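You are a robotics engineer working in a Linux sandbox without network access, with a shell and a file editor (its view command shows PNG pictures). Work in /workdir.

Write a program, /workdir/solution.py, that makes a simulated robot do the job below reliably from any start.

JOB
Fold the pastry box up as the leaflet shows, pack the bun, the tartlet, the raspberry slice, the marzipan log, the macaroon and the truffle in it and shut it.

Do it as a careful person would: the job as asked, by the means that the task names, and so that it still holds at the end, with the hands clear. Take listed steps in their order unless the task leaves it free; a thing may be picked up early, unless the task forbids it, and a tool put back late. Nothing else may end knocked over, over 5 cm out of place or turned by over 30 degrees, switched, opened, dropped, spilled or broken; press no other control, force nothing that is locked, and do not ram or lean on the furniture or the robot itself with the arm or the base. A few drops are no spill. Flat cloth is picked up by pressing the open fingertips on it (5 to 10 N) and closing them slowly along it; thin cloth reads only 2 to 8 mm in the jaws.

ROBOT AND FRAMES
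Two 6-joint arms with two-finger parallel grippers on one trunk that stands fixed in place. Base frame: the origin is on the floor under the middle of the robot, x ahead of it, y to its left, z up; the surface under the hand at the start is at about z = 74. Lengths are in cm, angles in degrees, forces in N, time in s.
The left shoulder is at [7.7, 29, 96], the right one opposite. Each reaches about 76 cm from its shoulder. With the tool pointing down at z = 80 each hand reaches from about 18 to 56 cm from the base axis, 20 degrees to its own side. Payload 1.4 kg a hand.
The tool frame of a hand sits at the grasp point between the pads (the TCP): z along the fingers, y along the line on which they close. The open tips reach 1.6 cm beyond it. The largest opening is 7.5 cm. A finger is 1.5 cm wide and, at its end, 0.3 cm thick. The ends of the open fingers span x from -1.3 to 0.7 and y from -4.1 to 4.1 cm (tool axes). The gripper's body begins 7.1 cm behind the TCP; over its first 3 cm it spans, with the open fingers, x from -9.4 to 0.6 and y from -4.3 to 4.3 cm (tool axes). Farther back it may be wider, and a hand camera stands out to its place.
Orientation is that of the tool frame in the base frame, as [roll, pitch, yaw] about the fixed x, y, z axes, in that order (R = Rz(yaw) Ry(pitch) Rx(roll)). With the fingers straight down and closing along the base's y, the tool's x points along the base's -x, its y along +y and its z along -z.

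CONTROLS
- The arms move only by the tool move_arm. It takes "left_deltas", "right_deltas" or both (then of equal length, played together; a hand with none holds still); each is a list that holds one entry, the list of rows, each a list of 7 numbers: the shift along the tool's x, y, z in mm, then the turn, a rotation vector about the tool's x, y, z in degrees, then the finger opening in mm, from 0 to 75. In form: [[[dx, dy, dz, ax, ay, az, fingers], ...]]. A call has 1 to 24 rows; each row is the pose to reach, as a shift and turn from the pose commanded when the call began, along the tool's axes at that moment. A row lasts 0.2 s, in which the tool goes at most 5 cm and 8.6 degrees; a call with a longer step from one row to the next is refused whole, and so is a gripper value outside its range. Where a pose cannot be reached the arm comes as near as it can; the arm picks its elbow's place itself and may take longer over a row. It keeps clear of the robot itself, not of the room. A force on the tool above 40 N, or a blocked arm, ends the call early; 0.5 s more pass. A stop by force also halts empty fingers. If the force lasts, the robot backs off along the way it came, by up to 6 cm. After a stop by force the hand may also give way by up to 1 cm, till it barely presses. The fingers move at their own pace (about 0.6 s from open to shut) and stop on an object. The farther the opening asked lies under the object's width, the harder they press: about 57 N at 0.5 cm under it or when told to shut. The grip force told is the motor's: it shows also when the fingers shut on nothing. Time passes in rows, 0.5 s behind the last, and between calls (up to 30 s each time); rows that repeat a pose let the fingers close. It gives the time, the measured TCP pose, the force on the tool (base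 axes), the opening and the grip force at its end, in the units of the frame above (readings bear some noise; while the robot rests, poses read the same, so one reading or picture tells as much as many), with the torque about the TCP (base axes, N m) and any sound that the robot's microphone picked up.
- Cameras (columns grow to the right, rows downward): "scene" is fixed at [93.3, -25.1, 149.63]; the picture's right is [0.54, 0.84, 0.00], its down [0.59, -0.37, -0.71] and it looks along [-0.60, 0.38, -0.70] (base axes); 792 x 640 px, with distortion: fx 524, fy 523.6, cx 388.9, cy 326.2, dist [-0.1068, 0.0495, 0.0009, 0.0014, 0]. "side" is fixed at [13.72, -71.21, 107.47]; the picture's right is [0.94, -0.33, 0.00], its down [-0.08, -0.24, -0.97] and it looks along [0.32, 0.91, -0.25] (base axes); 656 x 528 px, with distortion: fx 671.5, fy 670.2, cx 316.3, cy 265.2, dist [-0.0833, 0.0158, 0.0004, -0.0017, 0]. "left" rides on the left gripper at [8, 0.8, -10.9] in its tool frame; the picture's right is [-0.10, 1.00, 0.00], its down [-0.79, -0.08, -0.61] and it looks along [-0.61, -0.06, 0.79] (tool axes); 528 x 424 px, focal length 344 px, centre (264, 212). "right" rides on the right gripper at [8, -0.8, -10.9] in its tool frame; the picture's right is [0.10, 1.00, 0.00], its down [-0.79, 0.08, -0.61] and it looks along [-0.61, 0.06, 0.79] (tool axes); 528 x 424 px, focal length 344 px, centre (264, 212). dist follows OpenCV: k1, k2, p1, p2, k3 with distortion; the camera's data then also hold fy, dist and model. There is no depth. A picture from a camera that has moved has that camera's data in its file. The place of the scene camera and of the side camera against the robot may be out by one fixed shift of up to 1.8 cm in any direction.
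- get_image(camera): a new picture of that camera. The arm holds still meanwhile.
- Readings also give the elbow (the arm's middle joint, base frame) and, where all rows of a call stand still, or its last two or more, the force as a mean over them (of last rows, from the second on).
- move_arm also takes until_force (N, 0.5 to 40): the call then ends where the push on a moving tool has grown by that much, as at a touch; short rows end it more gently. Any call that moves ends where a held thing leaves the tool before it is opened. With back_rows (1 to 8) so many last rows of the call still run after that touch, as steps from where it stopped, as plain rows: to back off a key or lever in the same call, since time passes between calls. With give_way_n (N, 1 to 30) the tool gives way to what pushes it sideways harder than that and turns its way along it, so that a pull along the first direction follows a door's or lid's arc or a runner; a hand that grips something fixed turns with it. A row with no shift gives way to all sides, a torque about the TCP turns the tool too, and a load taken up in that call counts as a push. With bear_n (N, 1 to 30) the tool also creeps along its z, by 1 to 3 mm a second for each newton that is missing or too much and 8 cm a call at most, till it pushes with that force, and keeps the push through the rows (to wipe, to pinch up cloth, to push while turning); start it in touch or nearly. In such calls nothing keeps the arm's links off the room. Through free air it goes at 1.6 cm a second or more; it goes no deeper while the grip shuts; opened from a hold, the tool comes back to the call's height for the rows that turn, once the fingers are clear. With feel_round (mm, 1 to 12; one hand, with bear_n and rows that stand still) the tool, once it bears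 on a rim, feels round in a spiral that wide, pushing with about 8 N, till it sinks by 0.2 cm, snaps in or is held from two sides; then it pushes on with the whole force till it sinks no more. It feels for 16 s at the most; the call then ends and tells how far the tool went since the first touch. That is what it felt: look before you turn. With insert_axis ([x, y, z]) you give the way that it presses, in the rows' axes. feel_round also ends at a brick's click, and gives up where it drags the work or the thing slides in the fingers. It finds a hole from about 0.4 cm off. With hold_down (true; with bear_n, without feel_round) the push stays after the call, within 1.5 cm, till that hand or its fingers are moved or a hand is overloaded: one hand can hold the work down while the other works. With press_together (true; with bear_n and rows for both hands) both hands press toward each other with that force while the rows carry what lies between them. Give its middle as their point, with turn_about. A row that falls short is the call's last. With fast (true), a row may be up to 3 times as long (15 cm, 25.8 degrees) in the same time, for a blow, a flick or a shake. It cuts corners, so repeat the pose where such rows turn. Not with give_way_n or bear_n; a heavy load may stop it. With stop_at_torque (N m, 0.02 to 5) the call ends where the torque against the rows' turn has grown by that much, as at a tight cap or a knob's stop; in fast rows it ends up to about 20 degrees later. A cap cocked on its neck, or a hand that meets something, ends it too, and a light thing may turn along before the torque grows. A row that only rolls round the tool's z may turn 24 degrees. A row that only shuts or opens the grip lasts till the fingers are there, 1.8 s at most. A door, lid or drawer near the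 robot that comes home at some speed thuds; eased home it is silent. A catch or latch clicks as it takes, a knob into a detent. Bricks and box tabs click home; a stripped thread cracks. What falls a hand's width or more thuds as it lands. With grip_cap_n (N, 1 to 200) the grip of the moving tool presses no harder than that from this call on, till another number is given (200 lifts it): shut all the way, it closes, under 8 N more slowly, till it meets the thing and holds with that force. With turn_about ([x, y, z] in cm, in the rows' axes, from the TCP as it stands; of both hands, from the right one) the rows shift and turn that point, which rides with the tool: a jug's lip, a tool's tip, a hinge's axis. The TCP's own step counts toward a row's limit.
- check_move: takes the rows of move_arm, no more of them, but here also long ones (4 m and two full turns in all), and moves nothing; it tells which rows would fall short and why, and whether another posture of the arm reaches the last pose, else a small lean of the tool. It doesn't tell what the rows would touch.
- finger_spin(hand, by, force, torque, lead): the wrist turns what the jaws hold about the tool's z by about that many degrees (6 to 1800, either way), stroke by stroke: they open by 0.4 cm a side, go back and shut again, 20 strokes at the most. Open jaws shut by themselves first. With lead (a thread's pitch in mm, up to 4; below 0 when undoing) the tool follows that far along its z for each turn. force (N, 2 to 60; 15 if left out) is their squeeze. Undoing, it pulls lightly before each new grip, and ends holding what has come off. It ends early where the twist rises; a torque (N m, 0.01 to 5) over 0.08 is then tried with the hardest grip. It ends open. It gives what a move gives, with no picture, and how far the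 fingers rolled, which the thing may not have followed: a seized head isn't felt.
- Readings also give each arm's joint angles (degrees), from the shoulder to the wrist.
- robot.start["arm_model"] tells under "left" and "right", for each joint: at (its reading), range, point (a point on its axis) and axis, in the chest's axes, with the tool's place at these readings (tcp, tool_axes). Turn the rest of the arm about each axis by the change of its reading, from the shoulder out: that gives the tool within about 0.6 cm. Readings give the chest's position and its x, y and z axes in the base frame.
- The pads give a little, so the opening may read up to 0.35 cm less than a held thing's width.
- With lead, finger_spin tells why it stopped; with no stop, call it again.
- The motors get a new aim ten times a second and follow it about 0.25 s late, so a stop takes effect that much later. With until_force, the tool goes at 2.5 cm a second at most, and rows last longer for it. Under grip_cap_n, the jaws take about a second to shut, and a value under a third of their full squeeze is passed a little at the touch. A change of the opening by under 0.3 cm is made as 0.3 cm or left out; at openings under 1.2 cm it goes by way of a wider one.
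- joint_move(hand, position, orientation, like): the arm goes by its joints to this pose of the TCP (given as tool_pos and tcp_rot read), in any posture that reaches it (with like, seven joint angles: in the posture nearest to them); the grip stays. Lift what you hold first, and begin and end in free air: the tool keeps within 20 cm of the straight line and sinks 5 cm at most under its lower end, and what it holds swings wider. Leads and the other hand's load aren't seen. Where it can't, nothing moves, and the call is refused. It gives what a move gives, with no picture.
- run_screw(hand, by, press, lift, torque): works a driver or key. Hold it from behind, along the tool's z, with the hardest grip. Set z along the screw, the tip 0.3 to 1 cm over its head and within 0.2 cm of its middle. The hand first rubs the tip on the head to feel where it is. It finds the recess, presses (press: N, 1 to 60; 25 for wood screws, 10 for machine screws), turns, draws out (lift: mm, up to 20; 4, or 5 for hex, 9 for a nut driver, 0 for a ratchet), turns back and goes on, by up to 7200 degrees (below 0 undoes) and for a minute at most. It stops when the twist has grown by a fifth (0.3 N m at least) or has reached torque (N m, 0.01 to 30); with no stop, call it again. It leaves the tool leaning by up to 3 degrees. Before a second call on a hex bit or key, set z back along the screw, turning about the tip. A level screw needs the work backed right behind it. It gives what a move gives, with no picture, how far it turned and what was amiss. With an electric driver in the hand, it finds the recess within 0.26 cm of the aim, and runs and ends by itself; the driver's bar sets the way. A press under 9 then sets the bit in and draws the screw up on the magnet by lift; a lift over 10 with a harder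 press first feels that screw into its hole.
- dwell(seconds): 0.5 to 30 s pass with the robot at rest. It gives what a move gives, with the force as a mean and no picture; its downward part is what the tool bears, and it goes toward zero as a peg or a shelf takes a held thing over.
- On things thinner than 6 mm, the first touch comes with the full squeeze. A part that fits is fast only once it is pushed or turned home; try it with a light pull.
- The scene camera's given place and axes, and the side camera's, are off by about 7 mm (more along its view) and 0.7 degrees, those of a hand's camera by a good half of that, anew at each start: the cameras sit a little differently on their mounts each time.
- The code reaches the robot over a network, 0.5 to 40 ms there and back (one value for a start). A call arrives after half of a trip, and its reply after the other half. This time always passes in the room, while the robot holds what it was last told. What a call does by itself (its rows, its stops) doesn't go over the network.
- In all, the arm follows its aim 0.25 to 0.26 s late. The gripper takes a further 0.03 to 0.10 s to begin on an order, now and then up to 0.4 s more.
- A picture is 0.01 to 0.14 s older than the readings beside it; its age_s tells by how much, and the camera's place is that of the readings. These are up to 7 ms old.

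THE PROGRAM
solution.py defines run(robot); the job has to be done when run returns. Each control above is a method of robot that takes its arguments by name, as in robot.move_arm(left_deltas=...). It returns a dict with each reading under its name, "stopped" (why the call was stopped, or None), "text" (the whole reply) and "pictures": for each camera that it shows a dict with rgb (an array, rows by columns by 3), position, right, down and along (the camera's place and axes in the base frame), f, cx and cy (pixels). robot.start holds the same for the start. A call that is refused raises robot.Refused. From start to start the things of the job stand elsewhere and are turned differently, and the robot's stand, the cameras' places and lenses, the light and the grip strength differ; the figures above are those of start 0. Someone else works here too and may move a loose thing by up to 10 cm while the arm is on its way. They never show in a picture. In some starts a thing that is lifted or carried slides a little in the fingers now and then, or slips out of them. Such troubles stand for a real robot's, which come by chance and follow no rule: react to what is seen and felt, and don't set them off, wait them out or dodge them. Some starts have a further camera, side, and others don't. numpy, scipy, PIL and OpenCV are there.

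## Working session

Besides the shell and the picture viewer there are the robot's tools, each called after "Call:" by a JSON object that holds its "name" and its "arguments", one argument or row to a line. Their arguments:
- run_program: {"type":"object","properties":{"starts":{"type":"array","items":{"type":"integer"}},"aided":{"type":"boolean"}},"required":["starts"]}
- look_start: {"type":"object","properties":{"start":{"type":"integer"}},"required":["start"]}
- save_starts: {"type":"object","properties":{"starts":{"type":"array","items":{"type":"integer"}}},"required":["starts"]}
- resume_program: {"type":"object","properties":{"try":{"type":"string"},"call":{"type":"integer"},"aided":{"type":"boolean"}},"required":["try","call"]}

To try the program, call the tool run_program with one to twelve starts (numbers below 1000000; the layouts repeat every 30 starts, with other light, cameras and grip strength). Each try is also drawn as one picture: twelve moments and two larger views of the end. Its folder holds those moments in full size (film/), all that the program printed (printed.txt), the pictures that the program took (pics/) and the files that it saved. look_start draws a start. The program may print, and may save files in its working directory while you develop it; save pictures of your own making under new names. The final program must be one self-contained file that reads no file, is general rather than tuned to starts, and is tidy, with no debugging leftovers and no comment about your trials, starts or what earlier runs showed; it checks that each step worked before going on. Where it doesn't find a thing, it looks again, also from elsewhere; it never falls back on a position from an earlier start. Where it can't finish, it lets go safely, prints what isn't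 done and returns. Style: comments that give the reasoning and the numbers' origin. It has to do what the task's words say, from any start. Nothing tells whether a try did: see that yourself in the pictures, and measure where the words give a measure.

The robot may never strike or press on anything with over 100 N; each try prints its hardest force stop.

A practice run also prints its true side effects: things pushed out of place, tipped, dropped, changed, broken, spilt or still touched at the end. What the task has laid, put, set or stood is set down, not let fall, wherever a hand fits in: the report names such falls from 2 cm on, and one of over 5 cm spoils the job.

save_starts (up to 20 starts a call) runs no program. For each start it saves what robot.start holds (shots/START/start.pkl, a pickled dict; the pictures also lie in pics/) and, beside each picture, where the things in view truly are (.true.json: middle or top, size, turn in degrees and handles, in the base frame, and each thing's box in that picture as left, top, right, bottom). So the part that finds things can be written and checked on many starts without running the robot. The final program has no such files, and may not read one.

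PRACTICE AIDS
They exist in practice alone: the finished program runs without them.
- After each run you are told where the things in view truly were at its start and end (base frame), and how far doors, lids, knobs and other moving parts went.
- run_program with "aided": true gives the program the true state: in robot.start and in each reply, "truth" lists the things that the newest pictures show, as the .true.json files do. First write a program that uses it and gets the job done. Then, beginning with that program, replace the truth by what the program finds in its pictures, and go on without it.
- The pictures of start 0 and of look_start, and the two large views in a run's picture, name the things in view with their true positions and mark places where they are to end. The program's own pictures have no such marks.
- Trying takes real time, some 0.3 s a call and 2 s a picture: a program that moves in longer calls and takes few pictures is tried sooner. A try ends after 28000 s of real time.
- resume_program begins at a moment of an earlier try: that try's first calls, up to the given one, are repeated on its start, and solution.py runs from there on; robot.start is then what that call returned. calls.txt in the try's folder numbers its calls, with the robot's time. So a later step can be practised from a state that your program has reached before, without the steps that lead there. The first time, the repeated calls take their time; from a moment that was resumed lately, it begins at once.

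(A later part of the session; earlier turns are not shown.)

Call:
{"name": "run_program", "arguments": {
  "starts": [3000,3001,3002,3003,3004,3005,3006,3007,3008,3009,3017,3028]
}}

```text
start 3000: the program ran to its end; ended at 2067 s after 861 calls; force stops 1, the hardest at 40 N; side effects: none; picture: runs/100_start3000/film.png
truly, at the start (base frame, cm): pastry box middle [32.1, 24.5, 74.1], turned -8.0 degrees; bun middle [49.1, -23.4, 75.8], turned 162.0 degrees; pastry box inside top [32.1, 24.6, 74.3], turned -8.0 degrees; tartlet middle [40.0, -20.3, 75.6], turned 162.0 degrees; raspberry slice middle [51.8, -15.3, 75.7], turned 162.0 degrees; marzipan log middle [42.7, -12.3, 75.9], turned 162.0 degrees; macaroon middle [54.5, -7.2, 75.9], turned 162.0 degrees; truffle middle [45.4, -4.2, 75.9], turned 162.0 degrees; pastry board middle [47.2, -13.8, 74.4], turned 162.0 degrees; pastry box inner wall middle [30.0, 8.6, 74.1], turned to -0.0 degrees (shut 90.0, open 0.0); pastry box wall top middle [30.3, 11.3, 74.1], turned to -0.0 degrees (shut 90.0, open 0.0); pastry box front wall middle [30.7, 14.0, 74.1], turned to -0.0 degrees (shut 90.0, open 0.0); pastry box left front ear middle [19.2, 15.4, 74.1], turned to -0.0 degrees (shut 90.0, open 0.0); pastry box right front ear middle [42.1, 12.3, 74.1], turned to -0.0 degrees (shut 90.0, open 0.0); pastry box left side middle [20.7, 26.0, 74.1], turned to 0.0 degrees (shut 90.0, open 0.0); pastry box right side middle [43.6, 22.9, 74.1], turned to 0.0 degrees (shut 90.0, open 0.0)
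truly, at the end (base frame, cm): pastry box middle [37.5, 16.0, 74.1], turned -3.0 degrees; bun middle [33.9, 19.5, 75.3], turned -121.0 degrees; pastry box inside top [37.5, 16.2, 74.3], turned -3.0 degrees; tartlet middle [33.2, 13.0, 75.1], turned -132.0 degrees; raspberry slice middle [38.4, 12.4, 75.2], turned -95.0 degrees; marzipan log middle [38.5, 19.0, 75.4], turned -104.0 degrees; macaroon middle [42.7, 17.0, 75.4], turned -144.0 degrees; truffle middle [42.6, 12.0, 75.4], turned -152.0 degrees; pastry box left back ear middle [31.5, 24.2, 76.6], turned to 89.5 degrees (shut 90.0, open 0.0); pastry box back wall middle [38.0, 24.3, 76.6], turned to 87.4 degrees (shut 90.0, open 0.0); pastry box left lid wing middle [28.8, 16.9, 77.1], turned to 89.1 degrees (shut 90.0, open 0.0); pastry box left side middle [28.3, 16.6, 76.6], turned to 89.5 degrees (shut 90.0, open 0.0); pastry box right back ear middle [44.4, 23.5, 76.6], turned to 89.4 degrees (shut 90.0, open 0.0); pastry box lid middle [37.5, 16.7, 79.0], turned to 92.5 degrees (shut 90.0, open 0.0); pastry box right lid wing middle [46.1, 15.9, 77.1], turned to 91.7 degrees (shut 90.0, open 0.0); pastry box right side middle [46.7, 15.5, 76.6], turned to 89.5 degrees (shut 90.0, open 0.0)
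truly, parts that move: pastry box inner wall turns from 90 (shut) to 0 (open) degrees: -0 at the start, -3.1 to 108.3 on the way, 97.7 at the end; pastry box wall top turns from 90 (shut) to 0 (open) degrees: -0 at the start, -0.2 to 107.2 on the way, 81.3 at the end; pastry box front wall turns from 90 (shut) to 0 (open) degrees: -0 at the start, -2.2 to 90.8 on the way, 89.5 at the end; pastry box left front ear turns from 90 (shut) to 0 (open) degrees: -0 at the start, -2.6 to 149 on the way, 89.6 at the end; pastry box right front ear turns from 90 (shut) to 0 (open) degrees: -0 at the start, -6.7 to 149 on the way, 89.6 at the end; pastry box left side turns from 90 (shut) to 0 (open) degrees: 0 at the start, 0 to 136.3 on the way, 89.5 at the end; pastry box right side turns from 90 (shut) to 0 (open) degrees: 0 at the start, 0 to 139.3 on the way, 89.5 at the end; pastry box back wall turns from 90 (shut) to 0 (open) degrees: -0 at the start, -0.7 to 90.5 on the way, 87.4 at the end
The box is folded, packed and shut.

start 3001: the program ran to its end; ended at 1926 s after 814 calls; force stops 2, the hardest at 40 N; side effects: none; picture: runs/100_start3001/film.png
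truly, at the start (base frame, cm): pastry box middle [43.3, 36.1, 74.1], turned -12.0 degrees; bun middle [59.8, -12.9, 75.8], turned -172.0 degrees; pastry box inside top [43.3, 36.3, 74.3], turned -12.0 degrees; tartlet middle [50.3, -14.3, 75.6], turned -172.0 degrees; raspberry slice middle [58.5, -4.5, 75.7], turned -172.0 degrees; marzipan log middle [49.1, -5.9, 75.9], turned -172.0 degrees; macaroon middle [57.3, 3.9, 75.9], turned -172.0 degrees; truffle middle [47.8, 2.5, 75.9], turned -172.0 degrees; pastry box inner wall middle [40.0, 20.5, 74.1], turned to -0.0 degrees (shut 90.0, open 0.0); pastry box left front ear middle [29.8, 28.0, 74.1], turned to -0.0 degrees (shut 90.0, open 0.0); pastry box wall top middle [40.5, 23.1, 74.1], turned to -0.0 degrees (shut 90.0, open 0.0); pastry box front wall middle [41.1, 25.8, 74.1], turned to -0.0 degrees (shut 90.0, open 0.0); pastry box left side middle [32.0, 38.5, 74.1], turned to 0.0 degrees (shut 90.0, open 0.0); pastry box right front ear middle [52.4, 23.2, 74.1], turned to -0.0 degrees (shut 90.0, open 0.0); pastry box right side middle [54.6, 33.7, 74.1], turned to 0.0 degrees (shut 90.0, open 0.0); pastry board middle [53.8, -5.2, 74.4], turned -172.0 degrees
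truly, at the end (base frame, cm): pastry box middle [36.0, 15.9, 74.1], turned 0.0 degrees; bun middle [31.9, 18.7, 75.3], turned -101.0 degrees; pastry box inside top [36.0, 16.1, 74.3], turned 0.0 degrees; tartlet middle [31.9, 12.5, 75.1], turned -106.0 degrees; raspberry slice middle [37.0, 12.6, 75.2], turned -92.0 degrees; marzipan log middle [36.6, 19.4, 75.4], turned -100.0 degrees; macaroon middle [41.1, 17.6, 75.4], turned -114.0 degrees; truffle middle [41.3, 12.2, 75.4], turned -124.0 degrees; pastry box left back ear middle [29.5, 23.8, 76.6], turned to 89.5 degrees (shut 90.0, open 0.0); pastry box back wall middle [36.0, 24.2, 76.6], turned to 87.4 degrees (shut 90.0, open 0.0); pastry box right back ear middle [42.4, 23.8, 76.5], turned to 89.7 degrees (shut 90.0, open 0.0); pastry box left lid wing middle [27.3, 16.3, 77.0], turned to 91.3 degrees (shut 90.0, open 0.0); pastry box lid middle [36.0, 16.6, 78.9], turned to 93.0 degrees (shut 90.0, open 0.0); pastry box left side middle [26.8, 15.9, 76.6], turned to 89.5 degrees (shut 90.0, open 0.0); pastry box right lid wing middle [44.7, 16.4, 77.0], turned to 90.8 degrees (shut 90.0, open 0.0); pastry box right side middle [45.2, 15.9, 76.6], turned to 90.0 degrees (shut 90.0, open 0.0)
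truly, parts that move: pastry box inner wall turns from 90 (shut) to 0 (open) degrees: -0 at the start, -3.5 to 110 on the way, 98.1 at the end; pastry box left front ear turns from 90 (shut) to 0 (open) degrees: -0 at the start, -3.1 to 148.2 on the way, 89.6 at the end; pastry box wall top turns from 90 (shut) to 0 (open) degrees: -0 at the start, -0.2 to 107.1 on the way, 81 at the end; pastry box front wall turns from 90 (shut) to 0 (open) degrees: -0 at the start, -2.6 to 91.1 on the way, 89.5 at the end; pastry box left side turns from 90 (shut) to 0 (open) degrees: 0 at the start, 0 to 136.7 on the way, 89.5 at the end; pastry box right front ear turns from 90 (shut) to 0 (open) degrees: -0 at the start, -8 to 149.3 on the way, 89.6 at the end; pastry box right side turns from 90 (shut) to 0 (open) degrees: 0 at the start, 0 to 140 on the way, 90 at the end; pastry box back wall turns from 90 (shut) to 0 (open) degrees: -0 at the start, -1.1 to 90.5 on the way, 87.4 at the end
The box is folded, packed and shut.

start 3002: the program ran to its end; ended at 2092 s after 865 calls; force stops 0; side effects: none; picture: runs/100_start3002/film.png
truly, at the start (base frame, cm): pastry box middle [42.6, 13.8, 74.1], turned -84.0 degrees; bun middle [51.2, -19.0, 75.8], turned -117.0 degrees; pastry box inside top [42.8, 13.8, 74.3], turned -84.0 degrees; tartlet middle [46.8, -27.6, 75.6], turned -117.0 degrees; raspberry slice middle [43.6, -15.1, 75.7], turned -117.0 degrees; marzipan log middle [39.2, -23.7, 75.9], turned -117.0 degrees; macaroon middle [36.0, -11.3, 75.9], turned -117.0 degrees; truffle middle [31.7, -19.8, 75.9], turned -117.0 degrees; pastry box right front ear middle [33.2, 1.1, 74.1], turned to -0.0 degrees (shut 90.0, open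 0.0); pastry box inner wall middle [26.7, 12.0, 74.1], turned to 0.0 degrees (shut 90.0, open 0.0); pastry box wall top middle [29.4, 12.3, 74.1], turned to -0.0 degrees (shut 90.0, open 0.0); pastry box front wall middle [32.1, 12.6, 74.1], turned to -0.0 degrees (shut 90.0, open 0.0); pastry box right side middle [43.9, 2.3, 74.1], turned to 0.0 degrees (shut 90.0, open 0.0); pastry box left front ear middle [30.6, 24.1, 74.1], turned to -0.0 degrees (shut 90.0, open 0.0); pastry board middle [41.4, -19.4, 74.4], turned -117.0 degrees; pastry box left side middle [41.3, 25.3, 74.1], turned to 0.0 degrees (shut 90.0, open 0.0)
truly, at the end (base frame, cm): pastry box middle [34.9, 16.8, 74.1], turned -2.0 degrees; bun middle [30.8, 19.7, 75.3], turned -51.0 degrees; pastry box inside top [34.9, 16.9, 74.3], turned -2.0 degrees; tartlet middle [30.7, 13.5, 75.1], turned -30.0 degrees; raspberry slice middle [35.8, 13.6, 75.2], turned -92.0 degrees; marzipan log middle [35.7, 20.3, 75.4], turned -102.0 degrees; macaroon middle [40.0, 18.4, 75.4], turned -62.0 degrees; truffle middle [40.1, 13.0, 75.4], turned -70.0 degrees; pastry box left back ear middle [28.7, 24.8, 76.6], turned to 89.4 degrees (shut 90.0, open 0.0); pastry box back wall middle [35.2, 25.0, 76.6], turned to 87.4 degrees (shut 90.0, open 0.0); pastry box right back ear middle [41.6, 24.4, 76.6], turned to 89.6 degrees (shut 90.0, open 0.0); pastry box left lid wing middle [26.3, 17.5, 77.1], turned to 92.5 degrees (shut 90.0, open 0.0); pastry box left side middle [25.7, 17.1, 76.6], turned to 89.7 degrees (shut 90.0, open 0.0); pastry box lid middle [34.9, 17.5, 78.9], turned to 92.9 degrees (shut 90.0, open 0.0); pastry board middle [41.4, -19.5, 74.4], turned -117.0 degrees; pastry box right lid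 wing middle [43.6, 16.9, 77.1], turned to 90.4 degrees (shut 90.0, open 0.0)
truly, parts that move: pastry box right front ear turns from 90 (shut) to 0 (open) degrees: -0 at the start, -7.1 to 149.3 on the way, 89.6 at the end; pastry box inner wall turns from 90 (shut) to 0 (open) degrees: 0 at the start, -2.9 to 109.5 on the way, 98 at the end; pastry box wall top turns from 90 (shut) to 0 (open) degrees: -0 at the start, -0.2 to 107.1 on the way, 81.1 at the end; pastry box front wall turns from 90 (shut) to 0 (open) degrees: -0 at the start, -3.1 to 91.4 on the way, 89.5 at the end; pastry box right side turns from 90 (shut) to 0 (open) degrees: 0 at the start, 0 to 139.5 on the way, 89.5 at the end; pastry box left front ear turns from 90 (shut) to 0 (open) degrees: -0 at the start, -2.3 to 148.8 on the way, 89.6 at the end; pastry box left side turns from 90 (shut) to 0 (open) degrees: 0 at the start, 0 to 136.1 on the way, 89.7 at the end; pastry box right back ear turns from 90 (shut) to 0 (open) degrees: 0 at the start, -7.3 to 152.8 on the way, 89.6 at the end
The box is folded, packed and shut.

start 3003: the program ran to its end; ended at 1999 s after 832 calls; force stops 0; side effects: none; picture: runs/100_start3003/film.png
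truly, at the start (base frame, cm): pastry box middle [37.6, 29.9, 74.1], turned -104.0 degrees; bun middle [43.6, 3.5, 75.8], turned -17.0 degrees; pastry box inside top [37.7, 29.8, 74.3], turned -104.0 degrees; tartlet middle [52.8, 0.7, 75.6], turned -17.0 degrees; raspberry slice middle [41.1, -4.6, 75.7], turned -17.0 degrees; marzipan log middle [50.3, -7.4, 75.9], turned -17.0 degrees; macaroon middle [38.6, -12.7, 75.9], turned -17.0 degrees; truffle middle [47.8, -15.6, 75.9], turned -17.0 degrees; pastry box right side middle [34.8, 18.6, 74.1], turned to 0.0 degrees (shut 90.0, open 0.0); pastry box right front ear middle [24.4, 21.2, 74.1], turned to -0.0 degrees (shut 90.0, open 0.0); pastry box right back ear middle [45.0, 16.2, 74.1], turned to 0.0 degrees (shut 90.0, open 0.0); pastry box front wall middle [27.3, 32.4, 74.1], turned to -0.0 degrees (shut 90.0, open 0.0); pastry box back wall middle [47.8, 27.4, 74.1], turned to -0.0 degrees (shut 90.0, open 0.0); pastry box wall top middle [24.6, 33.0, 74.1], turned to -0.0 degrees (shut 90.0, open 0.0); pastry board middle [45.7, -6.0, 74.4], turned -17.0 degrees; pastry box inner wall middle [22.0, 33.7, 74.1], turned to 0.0 degrees (shut 90.0, open 0.0)
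truly, at the end (base frame, cm): pastry box middle [33.5, 18.2, 74.1], turned 1.0 degrees; bun middle [29.4, 20.8, 75.3], turned 33.0 degrees; pastry box inside top [33.5, 18.3, 74.3], turned 1.0 degrees; tartlet middle [29.3, 14.9, 75.1], turned 43.0 degrees; raspberry slice middle [34.6, 15.1, 75.2], turned 90.0 degrees; marzipan log middle [34.3, 21.7, 75.4], turned 80.0 degrees; macaroon middle [38.7, 20.3, 75.4], turned 41.0 degrees; truffle middle [39.0, 15.0, 75.4], turned 47.0 degrees; pastry box left back ear middle [26.8, 25.9, 76.6], turned to 89.4 degrees (shut 90.0, open 0.0); pastry box back wall middle [33.3, 26.4, 76.6], turned to 87.3 degrees (shut 90.0, open 0.0); pastry box right back ear middle [39.8, 26.1, 76.6], turned to 89.4 degrees (shut 90.0, open 0.0); pastry box lid middle [33.4, 18.9, 79.1], turned to 91.7 degrees (shut 90.0, open 0.0); pastry box left lid wing middle [24.7, 18.3, 77.2], turned to 88.2 degrees (shut 90.0, open 0.0); pastry box left side middle [24.3, 18.0, 76.6], turned to 89.6 degrees (shut 90.0, open 0.0); pastry box right lid wing middle [42.2, 18.7, 77.2], turned to 89.0 degrees (shut 90.0, open 0.0); pastry box right side middle [42.6, 18.4, 76.6], turned to 89.6 degrees (shut 90.0, open 0.0)
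truly, parts that move: pastry box right side turns from 90 (shut) to 0 (open) degrees: 0 at the start, 0 to 138.9 on the way, 89.6 at the end; pastry box right front ear turns from 90 (shut) to 0 (open) degrees: -0 at the start, -6.4 to 149.7 on the way, 89.6 at the end; pastry box right back ear turns from 90 (shut) to 0 (open) degrees: 0 at the start, -6.6 to 152.4 on the way, 89.4 at the end; pastry box front wall turns from 90 (shut) to 0 (open) degrees: -0 at the start, -1.5 to 89.9 on the way, 89.5 at the end; pastry box back wall turns from 90 (shut) to 0 (open) degrees: -0 at the start, -1.1 to 90.7 on the way, 87.3 at the end; pastry box wall top turns from 90 (shut) to 0 (open) degrees: -0 at the start, -0.2 to 107.1 on the way, 81.3 at the end; pastry box inner wall turns from 90 (shut) to 0 (open) degrees: 0 at the start, -3.3 to 108.1 on the way, 97.8 at the end; pastry box right lid wing turns from 90 (shut) to 0 (open) degrees: 0 at the start, 0 to 149.7 on the way, 89 at the end
The box is folded, packed and shut.

start 3004: the program ran to its end; ended at 2012 s after 856 calls; force stops 3, the hardest at 40 N; side effects: gift slice broken; picture: runs/100_start3004/film.png
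truly, at the start (base frame, cm): pastry box middle [43.9, 24.2, 74.1], turned -102.0 degrees; bun middle [55.9, 1.2, 75.8], turned -86.0 degrees; pastry box inside top [44.0, 24.2, 74.3], turned -102.0 degrees; tartlet middle [56.5, -8.3, 75.6], turned -86.0 degrees; raspberry slice middle [47.4, 0.7, 75.7], turned -86.0 degrees; marzipan log middle [48.1, -8.9, 75.9], turned -86.0 degrees; macaroon middle [39.0, 0.1, 75.9], turned -86.0 degrees; truffle middle [39.6, -9.4, 75.9], turned -86.0 degrees; pastry box right front ear middle [31.0, 15.1, 74.1], turned to -0.0 degrees (shut 90.0, open 0.0); pastry box right side middle [41.5, 12.9, 74.1], turned to 0.0 degrees (shut 90.0, open 0.0); pastry box front wall middle [33.5, 26.4, 74.1], turned to -0.0 degrees (shut 90.0, open 0.0); pastry box wall top middle [30.8, 27.0, 74.1], turned to -0.0 degrees (shut 90.0, open 0.0); pastry box inner wall middle [28.2, 27.5, 74.1], turned to -0.0 degrees (shut 90.0, open 0.0); pastry box right back ear middle [51.8, 10.7, 74.1], turned to 0.0 degrees (shut 90.0, open 0.0); pastry board middle [47.8, -4.1, 74.4], turned -86.0 degrees; pastry box back wall middle [54.2, 22.0, 74.1], turned to -0.0 degrees (shut 90.0, open 0.0)
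truly, at the end (base frame, cm): pastry box middle [35.1, 16.9, 74.1], turned 0.0 degrees; bun middle [30.9, 20.2, 75.3], turned -38.0 degrees; pastry box inside top [35.1, 17.1, 74.3], turned 0.0 degrees; tartlet middle [31.0, 13.6, 75.1], turned -41.0 degrees; raspberry slice middle [36.2, 14.0, 75.2], turned -90.0 degrees; marzipan log middle [36.0, 20.7, 75.4], turned -101.0 degrees; macaroon middle [40.1, 18.8, 75.4], turned -50.0 degrees; truffle middle [40.4, 13.6, 75.4], turned -43.0 degrees; pastry box left back ear middle [28.7, 24.8, 76.6], turned to 89.5 degrees (shut 90.0, open 0.0); pastry box back wall middle [35.1, 25.2, 76.6], turned to 87.4 degrees (shut 90.0, open 0.0); pastry box right back ear middle [41.6, 24.8, 76.6], turned to 89.4 degrees (shut 90.0, open 0.0); pastry box left lid wing middle [26.4, 17.4, 77.0], turned to 89.0 degrees (shut 90.0, open 0.0); pastry box lid middle [35.1, 17.7, 78.9], turned to 93.0 degrees (shut 90.0, open 0.0); pastry box left side middle [25.9, 17.0, 76.6], turned to 89.5 degrees (shut 90.0, open 0.0); pastry box right lid wing middle [43.7, 17.3, 77.1], turned to 91.8 degrees (shut 90.0, open 0.0); pastry box right side middle [44.3, 16.9, 76.6], turned to 89.5 degrees (shut 90.0, open 0.0)
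truly, parts that move: pastry box right front ear turns from 90 (shut) to 0 (open) degrees: -0 at the start, -6.2 to 149.5 on the way, 89.6 at the end; pastry box right side turns from 90 (shut) to 0 (open) degrees: 0 at the start, 0 to 138.8 on the way, 89.5 at the end; pastry box front wall turns from 90 (shut) to 0 (open) degrees: -0 at the start, -2.1 to 90.6 on the way, 89.5 at the end; pastry box wall top turns from 90 (shut) to 0 (open) degrees: -0 at the start, -0.2 to 106.8 on the way, 81.1 at the end; pastry box inner wall turns from 90 (shut) to 0 (open) degrees: -0 at the start, -3.1 to 108.9 on the way, 97.9 at the end; pastry box right back ear turns from 90 (shut) to 0 (open) degrees: 0 at the start, -6.4 to 152.6 on the way, 89.4 at the end; pastry box back wall turns from 90 (shut) to 0 (open) degrees: -0 at the start, -0.4 to 90.5 on the way, 87.4 at the end; pastry box left front ear turns from 90 (shut) to 0 (open) degrees: -0 at the start, -6.1 to 148.6 on the way, 89.6 at the end
The box is folded, packed and shut.

start 3005: the program ran to its end; ended at 1892 s after 767 calls; force stops 0; side effects: none; picture: runs/100_start3005/film.png
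truly, at the start (base frame, cm): pastry box middle [49.2, 13.3, 74.1], turned 2.0 degrees; bun middle [50.2, -12.6, 75.8], turned -64.0 degrees; pastry box inside top [49.2, 13.4, 74.3], turned 2.0 degrees; tartlet middle [54.4, -21.3, 75.6], turned -64.0 degrees; raspberry slice middle [42.6, -16.3, 75.7], turned -64.0 degrees; marzipan log middle [46.7, -24.9, 75.9], turned -64.0 degrees; macaroon middle [34.9, -19.9, 75.9], turned -64.0 degrees; truffle middle [39.0, -28.6, 75.9], turned -64.0 degrees; pastry box left front ear middle [38.0, 2.1, 74.1], turned to -0.0 degrees (shut 90.0, open 0.0); pastry box left side middle [37.7, 12.9, 74.1], turned to 0.0 degrees (shut 90.0, open 0.0); pastry box left back ear middle [37.3, 23.4, 74.1], turned to 0.0 degrees (shut 90.0, open 0.0); pastry box front wall middle [49.6, 2.7, 74.1], turned to -0.0 degrees (shut 90.0, open 0.0); pastry board middle [44.6, -20.6, 74.4], turned -64.0 degrees; pastry box wall top middle [49.7, -0.1, 74.1], turned to -0.0 degrees (shut 90.0, open 0.0); pastry box inner wall middle [49.8, -2.7, 74.1], turned to -0.0 degrees (shut 90.0, open 0.0); pastry box back wall middle [48.9, 23.8, 74.1], turned to -0.0 degrees (shut 90.0, open 0.0)
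truly, at the end (base frame, cm): pastry box middle [36.0, 16.7, 74.1], turned -1.0 degrees; bun middle [31.9, 19.6, 75.3], turned 34.0 degrees; pastry box inside top [36.0, 16.9, 74.3], turned -1.0 degrees; tartlet middle [31.8, 13.4, 75.1], turned 11.0 degrees; raspberry slice middle [37.1, 13.4, 75.2], turned 87.0 degrees; marzipan log middle [37.0, 19.9, 75.4], turned 78.0 degrees; macaroon middle [41.4, 19.0, 75.4], turned 2.0 degrees; truffle middle [41.4, 13.7, 75.4], turned 21.0 degrees; pastry box left back ear middle [29.7, 24.6, 76.6], turned to 89.5 degrees (shut 90.0, open 0.0); pastry box back wall middle [36.2, 24.9, 76.6], turned to 87.5 degrees (shut 90.0, open 0.0); pastry box right back ear middle [42.6, 24.4, 76.6], turned to 89.8 degrees (shut 90.0, open 0.0); pastry box left lid wing middle [27.4, 17.3, 76.9], turned to 92.3 degrees (shut 90.0, open 0.0); pastry box lid middle [36.0, 17.4, 78.8], turned to 93.8 degrees (shut 90.0, open 0.0); pastry box left side middle [26.9, 16.9, 76.6], turned to 89.5 degrees (shut 90.0, open 0.0); pastry board middle [44.6, -20.6, 74.4], turned -64.0 degrees; pastry box right lid wing middle [44.7, 17.0, 76.9], turned to 90.3 degrees (shut 90.0, open 0.0)
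truly, parts that move: pastry box left front ear turns from 90 (shut) to 0 (open) degrees: -0 at the start, -4 to 148.8 on the way, 89.6 at the end; pastry box left side turns from 90 (shut) to 0 (open) degrees: 0 at the start, 0 to 137.4 on the way, 89.5 at the end; pastry box left back ear turns from 90 (shut) to 0 (open) degrees: 0 at the start, -4.2 to 151.5 on the way, 89.5 at the end; pastry box front wall turns from 90 (shut) to 0 (open) degrees: -0 at the start, -1.1 to 90 on the way, 89.5 at the end; pastry box wall top turns from 90 (shut) to 0 (open) degrees: -0 at the start, -0.2 to 107.7 on the way, 81.8 at the end; pastry box inner wall turns from 90 (shut) to 0 (open) degrees: -0 at the start, -3.1 to 110.9 on the way, 97.2 at the end; pastry box back wall turns from 90 (shut) to 0 (open) degrees: -0 at the start, -1 to 90.6 on the way, 87.5 at the end; pastry box left lid wing turns from 90 (shut) to 0 (open) degrees: 0 at the start, 0 to 155.7 on the way, 92.3 at the end
The box is folded, packed and shut.

start 3006: the program ran to its end; ended at 1634 s after 675 calls; force stops 0; side effects: none; picture: runs/100_start3006/film.png
truly, at the start (base frame, cm): pastry box middle [38.5, 13.4, 74.1], turned -102.0 degrees; bun middle [57.1, -29.4, 75.8], turned 174.0 degrees; pastry box inside top [38.6, 13.4, 74.3], turned -102.0 degrees; tartlet middle [47.6, -28.4, 75.6], turned 174.0 degrees; raspberry slice middle [58.0, -20.9, 75.7], turned 174.0 degrees; marzipan log middle [48.4, -20.0, 75.9], turned 174.0 degrees; macaroon middle [58.8, -12.4, 75.9], turned 174.0 degrees; truffle middle [49.2, -11.5, 75.9], turned 174.0 degrees; pastry box right front ear middle [25.6, 4.3, 74.1], turned to -0.0 degrees (shut 90.0, open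 0.0); pastry box front wall middle [28.1, 15.5, 74.1], turned to -0.0 degrees (shut 90.0, open 0.0); pastry box wall top middle [25.4, 16.1, 74.1], turned to -0.0 degrees (shut 90.0, open 0.0); pastry box right side middle [36.1, 2.1, 74.1], turned to 0.0 degrees (shut 90.0, open 0.0); pastry box inner wall middle [22.8, 16.6, 74.1], turned to 0.0 degrees (shut 90.0, open 0.0); pastry box right back ear middle [46.4, 0.0, 74.1], turned to 0.0 degrees (shut 90.0, open 0.0); pastry box left front ear middle [30.3, 26.9, 74.1], turned to -0.0 degrees (shut 90.0, open 0.0); pastry box back wall middle [48.8, 11.3, 74.1], turned to -0.0 degrees (shut 90.0, open 0.0)
truly, at the end (base frame, cm): pastry box middle [35.5, 16.6, 74.1], turned 0.0 degrees; bun middle [57.2, -25.7, 75.8], turned 178.0 degrees; pastry box inside top [35.5, 16.8, 74.3], turned 0.0 degrees; tartlet middle [47.6, -28.4, 75.6], turned 174.0 degrees; raspberry slice middle [58.0, -20.9, 75.7], turned 174.0 degrees; marzipan log middle [48.4, -20.0, 75.9], turned 174.0 degrees; macaroon middle [58.8, -12.4, 75.9], turned 174.0 degrees; truffle middle [49.3, -11.5, 75.9], turned 174.0 degrees; pastry box lid flap middle [35.5, 36.6, 90.8], turned to 80.1 degrees (shut 90.0, open 0.0); pastry box left lid wing middle [26.8, 31.9, 84.8], turned to 89.6 degrees (shut 90.0, open 0.0); pastry box lid middle [35.5, 33.1, 83.4], turned to 7.8 degrees (shut 90.0, open 0.0); pastry box right lid wing middle [44.1, 31.9, 84.8], turned to 91.3 degrees (shut 90.0, open 0.0); pastry box left back ear middle [29.0, 24.4, 76.6], turned to 90.0 degrees (shut 90.0, open 0.0); pastry box back wall middle [35.5, 26.6, 75.8], turned to 43.1 degrees (shut 90.0, open 0.0); pastry box right back ear middle [41.9, 24.5, 76.5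], turned to 90.0 degrees (shut 90.0, open 0.0); pastry box left side middle [26.3, 16.6, 76.6], turned to 89.1 degrees (shut 90.0, open 0.0)
truly, parts that move: pastry box right front ear turns from 90 (shut) to 0 (open) degrees: -0 at the start, -5.8 to 149.7 on the way, 89.6 at the end; pastry box front wall turns from 90 (shut) to 0 (open) degrees: -0 at the start, -2.3 to 90.7 on the way, 89.5 at the end; pastry box wall top turns from 90 (shut) to 0 (open) degrees: -0 at the start, -0.1 to 105.6 on the way, 81.3 at the end; pastry box right side turns from 90 (shut) to 0 (open) degrees: 0 at the start, 0 to 137.3 on the way, 90.7 at the end; pastry box inner wall turns from 90 (shut) to 0 (open) degrees: 0 at the start, -2.7 to 108.6 on the way, 97.8 at the end; pastry box right back ear turns from 90 (shut) to 0 (open) degrees: 0 at the start, -5.8 to 152 on the way, 90 at the end; pastry box left front ear turns from 90 (shut) to 0 (open) degrees: -0 at the start, -6.4 to 148.3 on the way, 89.6 at the end; pastry box back wall turns from 90 (shut) to 0 (open) degrees: -0 at the start, -1.1 to 43.1 on the way, 43.1 at the end
Stopped: the bun won't go into the box.  Not done: pack the bun, pack the tartlet, pack the raspberry slice, pack the marzipan log, pack the macaroon, pack the truffle, check that all are packed, shut the box.

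start 3007: the program ran to its end; ended at 1892 s after 774 calls; force stops 0; side effects: none; picture: runs/100_start3007/film.png
truly, at the start (base frame, cm): pastry box middle [34.0, 19.3, 74.1], turned 24.0 degrees; bun middle [58.5, -15.4, 75.8], turned -63.0 degrees; pastry box inside top [33.9, 19.5, 74.3], turned 24.0 degrees; tartlet middle [62.8, -23.9, 75.6], turned -63.0 degrees; raspberry slice middle [50.9, -19.2, 75.7], turned -63.0 degrees; marzipan log middle [55.3, -27.8, 75.9], turned -63.0 degrees; macaroon middle [43.3, -23.1, 75.9], turned -63.0 degrees; truffle middle [47.7, -31.7, 75.9], turned -63.0 degrees; pastry box left front ear middle [27.8, 4.8, 74.1], turned to -0.0 degrees (shut 90.0, open 0.0); pastry box left side middle [23.4, 14.6, 74.1], turned to 0.0 degrees (shut 90.0, open 0.0); pastry box front wall middle [38.3, 9.7, 74.1], turned to -0.0 degrees (shut 90.0, open 0.0); pastry box wall top middle [39.4, 7.2, 74.1], turned to -0.0 degrees (shut 90.0, open 0.0); pastry box inner wall middle [40.5, 4.7, 74.1], turned to -0.0 degrees (shut 90.0, open 0.0); pastry box left back ear middle [19.2, 24.3, 74.1], turned to 0.0 degrees (shut 90.0, open 0.0); pastry box right front ear middle [48.9, 14.2, 74.1], turned to -0.0 degrees (shut 90.0, open 0.0); pastry box back wall middle [29.7, 29.0, 74.1], turned to -0.0 degrees (shut 90.0, open 0.0)
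truly, at the end (base frame, cm): pastry box middle [36.0, 16.8, 74.1], turned -1.0 degrees; bun middle [31.9, 19.7, 75.3], turned 4.0 degrees; pastry box inside top [36.0, 17.0, 74.3], turned -1.0 degrees; tartlet middle [31.7, 13.9, 75.1], turned 15.0 degrees; raspberry slice middle [36.9, 13.5, 75.2], turned 88.0 degrees; marzipan log middle [36.8, 20.2, 75.4], turned 78.0 degrees; macaroon middle [41.4, 18.7, 75.4], turned 17.0 degrees; truffle middle [41.4, 13.5, 75.4], turned 22.0 degrees; pastry box left back ear middle [29.7, 24.8, 76.6], turned to 89.6 degrees (shut 90.0, open 0.0); pastry box back wall middle [36.2, 25.1, 76.6], turned to 87.4 degrees (shut 90.0, open 0.0); pastry box right back ear middle [42.6, 24.5, 76.6], turned to 89.5 degrees (shut 90.0, open 0.0); pastry box left lid wing middle [27.3, 17.4, 77.1], turned to 89.7 degrees (shut 90.0, open 0.0); pastry box left side middle [26.8, 17.0, 76.6], turned to 89.5 degrees (shut 90.0, open 0.0); pastry box lid middle [36.0, 17.6, 79.0], turned to 92.5 degrees (shut 90.0, open 0.0); pastry box right lid wing middle [44.6, 17.0, 77.1], turned to 91.3 degrees (shut 90.0, open 0.0); almond ring middle [43.8, 56.8, 64.1], turned -90.0 degrees
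truly, parts that move: pastry box left front ear turns from 90 (shut) to 0 (open) degrees: -0 at the start, -4.8 to 148.5 on the way, 89.6 at the end; pastry box left side turns from 90 (shut) to 0 (open) degrees: 0 at the start, 0 to 137.9 on the way, 89.5 at the end; pastry box front wall turns from 90 (shut) to 0 (open) degrees: -0 at the start, -1.7 to 91.4 on the way, 89.5 at the end; pastry box wall top turns from 90 (shut) to 0 (open) degrees: -0 at the start, -0.2 to 107.9 on the way, 81 at the end; pastry box inner wall turns from 90 (shut) to 0 (open) degrees: -0 at the start, -3.1 to 108.5 on the way, 98.1 at the end; pastry box left back ear turns from 90 (shut) to 0 (open) degrees: 0 at the start, -5 to 152.1 on the way, 89.6 at the end; pastry box right front ear turns from 90 (shut) to 0 (open) degrees: -0 at the start, -7.8 to 149.3 on the way, 89.6 at the end; pastry box back wall turns from 90 (shut) to 0 (open) degrees: -0 at the start, -0.7 to 90.5 on the way, 87.4 at the end
The box is folded, packed and shut.

start 3008: the program ran to its end; ended at 1994 s after 824 calls; force stops 1, the hardest at 40 N; side effects: none; picture: runs/100_start3008/film.png
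truly, at the start (base frame, cm): pastry box middle [34.6, 22.0, 74.1], turned -97.0 degrees; bun middle [52.1, -7.3, 75.8], turned -111.0 degrees; pastry box inside top [34.7, 22.0, 74.3], turned -97.0 degrees; tartlet middle [48.7, -16.2, 75.6], turned -111.0 degrees; raspberry slice middle [44.2, -4.2, 75.7], turned -111.0 degrees; marzipan log middle [40.7, -13.2, 75.9], turned -111.0 degrees; macaroon middle [36.2, -1.2, 75.9], turned -111.0 degrees; truffle middle [32.8, -10.1, 75.9], turned -111.0 degrees; pastry box right front ear middle [22.5, 11.9, 74.1], turned to -0.0 degrees (shut 90.0, open 0.0); pastry box right side middle [33.2, 10.6, 74.1], turned to 0.0 degrees (shut 90.0, open 0.0); pastry box front wall middle [24.0, 23.3, 74.1], turned to -0.0 degrees (shut 90.0, open 0.0); pastry box wall top middle [21.3, 23.7, 74.1], turned to -0.0 degrees (shut 90.0, open 0.0); pastry box inner wall middle [18.7, 24.0, 74.1], turned to 0.0 degrees (shut 90.0, open 0.0); pastry box right back ear middle [43.6, 9.3, 74.1], turned to 0.0 degrees (shut 90.0, open 0.0); pastry box back wall middle [45.1, 20.8, 74.1], turned to -0.0 degrees (shut 90.0, open 0.0); pastry board middle [42.4, -8.7, 74.4], turned -111.0 degrees
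truly, at the end (base frame, cm): pastry box middle [35.4, 17.3, 74.1], turned 2.0 degrees; bun middle [31.3, 19.8, 75.3], turned -50.0 degrees; pastry box inside top [35.4, 17.4, 74.3], turned 2.0 degrees; tartlet middle [31.5, 13.6, 75.1], turned -41.0 degrees; raspberry slice middle [36.6, 14.1, 75.2], turned -90.0 degrees; marzipan log middle [36.1, 20.7, 75.4], turned -98.0 degrees; macaroon middle [40.4, 19.2, 75.4], turned -73.0 degrees; truffle middle [40.9, 14.2, 75.4], turned -62.0 degrees; pastry box left back ear middle [28.6, 24.8, 76.6], turned to 89.4 degrees (shut 90.0, open 0.0); pastry box back wall middle [35.0, 25.5, 76.6], turned to 87.4 degrees (shut 90.0, open 0.0); pastry box right back ear middle [41.5, 25.4, 76.6], turned to 89.4 degrees (shut 90.0, open 0.0); pastry box left lid wing middle [26.7, 17.3, 77.1], turned to 92.0 degrees (shut 90.0, open 0.0); pastry box lid middle [35.3, 18.0, 78.9], turned to 92.9 degrees (shut 90.0, open 0.0); pastry box left side middle [26.2, 16.9, 76.6], turned to 89.5 degrees (shut 90.0, open 0.0); pastry box right lid wing middle [44.0, 18.1, 77.1], turned to 90.5 degrees (shut 90.0, open 0.0); pastry box right side middle [44.5, 17.7, 76.6], turned to 89.5 degrees (shut 90.0, open 0.0)
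truly, parts that move: pastry box right front ear turns from 90 (shut) to 0 (open) degrees: -0 at the start, -6 to 148.8 on the way, 89.6 at the end; pastry box right side turns from 90 (shut) to 0 (open) degrees: 0 at the start, 0 to 138.7 on the way, 89.5 at the end; pastry box front wall turns from 90 (shut) to 0 (open) degrees: -0 at the start, -2 to 91.5 on the way, 89.5 at the end; pastry box wall top turns from 90 (shut) to 0 (open) degrees: -0 at the start, -0.2 to 106.6 on the way, 80.3 at the end; pastry box inner wall turns from 90 (shut) to 0 (open) degrees: 0 at the start, -2.6 to 110.1 on the way, 98.7 at the end; pastry box right back ear turns from 90 (shut) to 0 (open) degrees: 0 at the start, -6.2 to 152.9 on the way, 89.4 at the end; pastry box back wall turns from 90 (shut) to 0 (open) degrees: -0 at the start, -0.7 to 90.5 on the way, 87.4 at the end; pastry box left side turns from 90 (shut) to 0 (open) degrees: 0 at the start, 0 to 139 on the way, 89.5 at the end
The box is folded, packed and shut.

start 3009: the program ran to its end; ended at 1877 s after 776 calls; force stops 0; side effects: none; picture: runs/100_start3009/film.png
truly, at the start (base frame, cm): pastry box middle [33.6, 20.1, 74.1], turned -109.0 degrees; bun middle [32.1, -15.8, 75.8], turned -20.0 degrees; pastry box inside top [33.8, 20.0, 74.3], turned -109.0 degrees; tartlet middle [41.1, -19.1, 75.6], turned -20.0 degrees; raspberry slice middle [29.2, -23.7, 75.7], turned -20.0 degrees; marzipan log middle [38.2, -27.0, 75.9], turned -20.0 degrees; macaroon middle [26.3, -31.7, 75.9], turned -20.0 degrees; truffle middle [35.3, -35.0, 75.9], turned -20.0 degrees; pastry board middle [33.7, -25.4, 74.4], turned -20.0 degrees; pastry box right side middle [29.9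, 9.1, 74.1], turned to 0.0 degrees (shut 90.0, open 0.0); pastry box right front ear middle [19.7, 12.6, 74.1], turned to -0.0 degrees (shut 90.0, open 0.0); pastry box right back ear middle [39.9, 5.8, 74.1], turned to 0.0 degrees (shut 90.0, open 0.0); pastry box front wall middle [23.6, 23.5, 74.1], turned to -0.0 degrees (shut 90.0, open 0.0); pastry box back wall middle [43.6, 16.7, 74.1], turned to -0.0 degrees (shut 90.0, open 0.0); pastry box wall top middle [21.0, 24.3, 74.1], turned to -0.0 degrees (shut 90.0, open 0.0); pastry box right lid wing middle [50.1, 3.4, 74.1], turned to 0.0 degrees (shut 90.0, open 0.0)
truly, at the end (base frame, cm): pastry box middle [34.6, 16.8, 74.1], turned 0.0 degrees; bun middle [30.4, 19.8, 75.3], turned 40.0 degrees; pastry box inside top [34.6, 16.9, 74.3], turned 0.0 degrees; tartlet middle [30.6, 13.8, 75.1], turned 54.0 degrees; raspberry slice middle [35.6, 13.8, 75.2], turned 88.0 degrees; marzipan log middle [35.4, 20.3, 75.4], turned 89.0 degrees; macaroon middle [39.9, 18.7, 75.4], turned 137.0 degrees; truffle middle [40.0, 13.5, 75.4], turned 80.0 degrees; pastry box left back ear middle [28.1, 24.6, 76.6], turned to 89.4 degrees (shut 90.0, open 0.0); pastry box back wall middle [34.6, 25.0, 76.6], turned to 87.4 degrees (shut 90.0, open 0.0); pastry board middle [33.7, -25.4, 74.4], turned -20.0 degrees; pastry box right back ear middle [41.1, 24.6, 76.6], turned to 89.6 degrees (shut 90.0, open 0.0); pastry box lid middle [34.6, 17.5, 78.9], turned to 93.0 degrees (shut 90.0, open 0.0); pastry box left lid wing middle [26.0, 17.2, 77.0], turned to 92.2 degrees (shut 90.0, open 0.0); pastry box left side middle [25.4, 16.8, 76.6], turned to 89.5 degrees (shut 90.0, open 0.0); pastry box right lid wing middle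 [43.3, 17.2, 77.0], turned to 89.7 degrees (shut 90.0, open 0.0)
truly, parts that move: pastry box right side turns from 90 (shut) to 0 (open) degrees: 0 at the start, 0 to 139.7 on the way, 89.5 at the end; pastry box right front ear turns from 90 (shut) to 0 (open) degrees: -0 at the start, -7.4 to 149.6 on the way, 89.6 at the end; pastry box right back ear turns from 90 (shut) to 0 (open) degrees: 0 at the start, -7.7 to 152.7 on the way, 89.6 at the end; pastry box front wall turns from 90 (shut) to 0 (open) degrees: -0 at the start, -3.5 to 90.8 on the way, 89.5 at the end; pastry box back wall turns from 90 (shut) to 0 (open) degrees: -0 at the start, -1.5 to 90.5 on the way, 87.4 at the end; pastry box wall top turns from 90 (shut) to 0 (open) degrees: -0 at the start, -0.2 to 107.9 on the way, 80.7 at the end; pastry box right lid wing turns from 90 (shut) to 0 (open) degrees: 0 at the start, 0 to 151.2 on the way, 89.7 at the end; pastry box left side turns from 90 (shut) to 0 (open) degrees: 0 at the start, 0 to 137.2 on the way, 89.5 at the end
The box is folded, packed and shut.

start 3017: the program ran to its end; ended at 1795 s after 747 calls; force stops 0; side effects: none; picture: runs/100_start3017/film.png
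truly, at the start (base frame, cm): pastry box middle [40.8, 26.6, 74.1], turned -99.0 degrees; bun middle [41.1, -20.9, 75.8], turned 162.0 degrees; pastry box inside top [41.0, 26.6, 74.3], turned -99.0 degrees; tartlet middle [32.0, -17.9, 75.6], turned 162.0 degrees; raspberry slice middle [43.7, -12.8, 75.7], turned 162.0 degrees; marzipan log middle [34.6, -9.8, 75.9], turned 162.0 degrees; macaroon middle [46.4, -4.8, 75.9], turned 162.0 degrees; truffle middle [37.3, -1.7, 75.9], turned 162.0 degrees; pastry box right front ear middle [28.5, 16.8, 74.1], turned to -0.0 degrees (shut 90.0, open 0.0); pastry box right side middle [39.1, 15.2, 74.1], turned to 0.0 degrees (shut 90.0, open 0.0); pastry board middle [39.2, -11.3, 74.4], turned 162.0 degrees; pastry box front wall middle [30.4, 28.2, 74.1], turned to -0.0 degrees (shut 90.0, open 0.0); pastry box wall top middle [27.6, 28.6, 74.1], turned to -0.0 degrees (shut 90.0, open 0.0); pastry box inner wall middle [25.0, 29.0, 74.1], turned to 0.0 degrees (shut 90.0, open 0.0); pastry box right back ear middle [49.5, 13.7, 74.1], turned to 0.0 degrees (shut 90.0, open 0.0); pastry box back wall middle [51.3, 25.1, 74.1], turned to -0.0 degrees (shut 90.0, open 0.0)
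truly, at the end (base frame, cm): pastry box middle [34.5, 17.1, 74.1], turned -1.0 degrees; bun middle [43.0, -20.6, 75.8], turned 162.0 degrees; pastry box inside top [34.5, 17.3, 74.3], turned -1.0 degrees; tartlet middle [32.0, -17.9, 75.6], turned 162.0 degrees; raspberry slice middle [43.8, -12.8, 75.7], turned 162.0 degrees; marzipan log middle [34.7, -9.8, 75.9], turned 162.0 degrees; macaroon middle [46.4, -4.8, 75.9], turned 162.0 degrees; truffle middle [37.3, -1.8, 75.9], turned 162.0 degrees; pastry box lid flap middle [34.9, 37.3, 90.7], turned to 80.4 degrees (shut 90.0, open 0.0); pastry box left lid wing middle [26.2, 32.7, 84.7], turned to 90.7 degrees (shut 90.0, open 0.0); pastry box lid middle [34.9, 33.7, 83.3], turned to 6.8 degrees (shut 90.0, open 0.0); pastry box right lid wing middle [43.4, 32.3, 84.7], turned to 93.0 degrees (shut 90.0, open 0.0); pastry box left back ear middle [28.2, 25.1, 76.5], turned to 90.0 degrees (shut 90.0, open 0.0); pastry box back wall middle [34.7, 27.0, 75.8], turned to 43.2 degrees (shut 90.0, open 0.0); pastry box right back ear middle [41.1, 24.8, 76.5], turned to 90.0 degrees (shut 90.0, open 0.0); pastry box left side middle [25.3, 17.3, 76.6], turned to 89.9 degrees (shut 90.0, open 0.0)
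truly, parts that move: pastry box right front ear turns from 90 (shut) to 0 (open) degrees: -0 at the start, -6.7 to 149.4 on the way, 89.6 at the end; pastry box right side turns from 90 (shut) to 0 (open) degrees: 0 at the start, 0 to 139.1 on the way, 90.6 at the end; pastry box front wall turns from 90 (shut) to 0 (open) degrees: -0 at the start, -1.6 to 90.7 on the way, 89.5 at the end; pastry box wall top turns from 90 (shut) to 0 (open) degrees: -0 at the start, -0.2 to 107.5 on the way, 81.3 at the end; pastry box inner wall turns from 90 (shut) to 0 (open) degrees: 0 at the start, -3.4 to 108.2 on the way, 97.8 at the end; pastry box right back ear turns from 90 (shut) to 0 (open) degrees: 0 at the start, -6.7 to 152.2 on the way, 90 at the end; pastry box back wall turns from 90 (shut) to 0 (open) degrees: -0 at the start, -0.9 to 43.2 on the way, 43.2 at the end; pastry box left front ear turns from 90 (shut) to 0 (open) degrees: -0 at the start, -1.6 to 148.7 on the way, 89.6 at the end
Stopped: the bun won't go into the box.  Not done: pack the bun, pack the tartlet, pack the raspberry slice, pack the marzipan log, pack the macaroon, pack the truffle, check that all are packed, shut the box.

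start 3028: the program ran to its end; ended at 1925 s after 799 calls; force stops 0; side effects: none; picture: runs/100_start3028/film.png
truly, at the start (base frame, cm): pastry box middle [44.1, 26.8, 74.1], turned 16.0 degrees; bun middle [64.3, -2.4, 75.8], turned -89.0 degrees; pastry box inside top [44.0, 26.9, 74.3], turned 16.0 degrees; tartlet middle [64.5, -12.0, 75.6], turned -89.0 degrees; raspberry slice middle [55.8, -2.5, 75.7], turned -89.0 degrees; marzipan log middle [56.0, -12.1, 75.9], turned -89.0 degrees; macaroon middle [47.3, -2.7, 75.9], turned -89.0 degrees; truffle middle [47.5, -12.3, 75.9], turned -89.0 degrees; pastry box left front ear middle [36.0, 13.2, 74.1], turned to -0.0 degrees (shut 90.0, open 0.0); pastry box left side middle [33.0, 23.6, 74.1], turned to 0.0 degrees (shut 90.0, open 0.0); pastry box front wall middle [47.0, 16.6, 74.1], turned to -0.0 degrees (shut 90.0, open 0.0); pastry box wall top middle [47.8, 14.0, 74.1], turned to -0.0 degrees (shut 90.0, open 0.0); pastry box inner wall middle [48.5, 11.4, 74.1], turned to -0.0 degrees (shut 90.0, open 0.0); pastry box left back ear middle [30.1, 33.7, 74.1], turned to 0.0 degrees (shut 90.0, open 0.0); pastry box back wall middle [41.2, 36.9, 74.1], turned to -0.0 degrees (shut 90.0, open 0.0); pastry box right front ear middle [58.2, 19.6, 74.1], turned to -0.0 degrees (shut 90.0, open 0.0)
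truly, at the end (base frame, cm): pastry box middle [38.6, 13.3, 74.1], turned -7.0 degrees; bun middle [35.1, 16.3, 75.3], turned -36.0 degrees; pastry box inside top [38.6, 13.5, 74.3], turned -7.0 degrees; tartlet middle [34.3, 10.2, 75.1], turned -31.0 degrees; raspberry slice middle [39.4, 10.0, 75.2], turned -99.0 degrees; marzipan log middle [40.0, 16.6, 75.4], turned -98.0 degrees; macaroon middle [44.0, 14.6, 75.4], turned -39.0 degrees; truffle middle [43.5, 9.2, 75.4], turned -32.0 degrees; pastry box left back ear middle [33.2, 22.0, 76.6], turned to 89.4 degrees (shut 90.0, open 0.0); pastry box back wall middle [39.6, 21.5, 76.6], turned to 87.4 degrees (shut 90.0, open 0.0); pastry box left lid wing middle [30.0, 14.8, 77.1], turned to 91.0 degrees (shut 90.0, open 0.0); pastry box left side middle [29.5, 14.5, 76.6], turned to 89.5 degrees (shut 90.0, open 0.0); pastry box lid middle [38.7, 14.0, 78.9], turned to 92.7 degrees (shut 90.0, open 0.0); pastry box right back ear middle [46.0, 20.3, 76.6], turned to 89.5 degrees (shut 90.0, open 0.0)
truly, parts that move: pastry box left front ear turns from 90 (shut) to 0 (open) degrees: -0 at the start, -2.1 to 148.6 on the way, 89.6 at the end; pastry box left side turns from 90 (shut) to 0 (open) degrees: 0 at the start, 0 to 136 on the way, 89.5 at the end; pastry box front wall turns from 90 (shut) to 0 (open) degrees: -0 at the start, -2.1 to 90.8 on the way, 89.5 at the end; pastry box wall top turns from 90 (shut) to 0 (open) degrees: -0 at the start, -0.2 to 107 on the way, 81.2 at the end; pastry box inner wall turns from 90 (shut) to 0 (open) degrees: -0 at the start, -3.3 to 109.1 on the way, 97.8 at the end; pastry box left back ear turns from 90 (shut) to 0 (open) degrees: 0 at the start, -2.3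 to 151.7 on the way, 89.4 at the end; pastry box back wall turns from 90 (shut) to 0 (open) degrees: -0 at the start, -1 to 90.6 on the way, 87.4 at the end; pastry box right front ear turns from 90 (shut) to 0 (open) degrees: -0 at the start, -7.9 to 149.5 on the way, 89.6 at the end
The box is folded, packed and shut.
```

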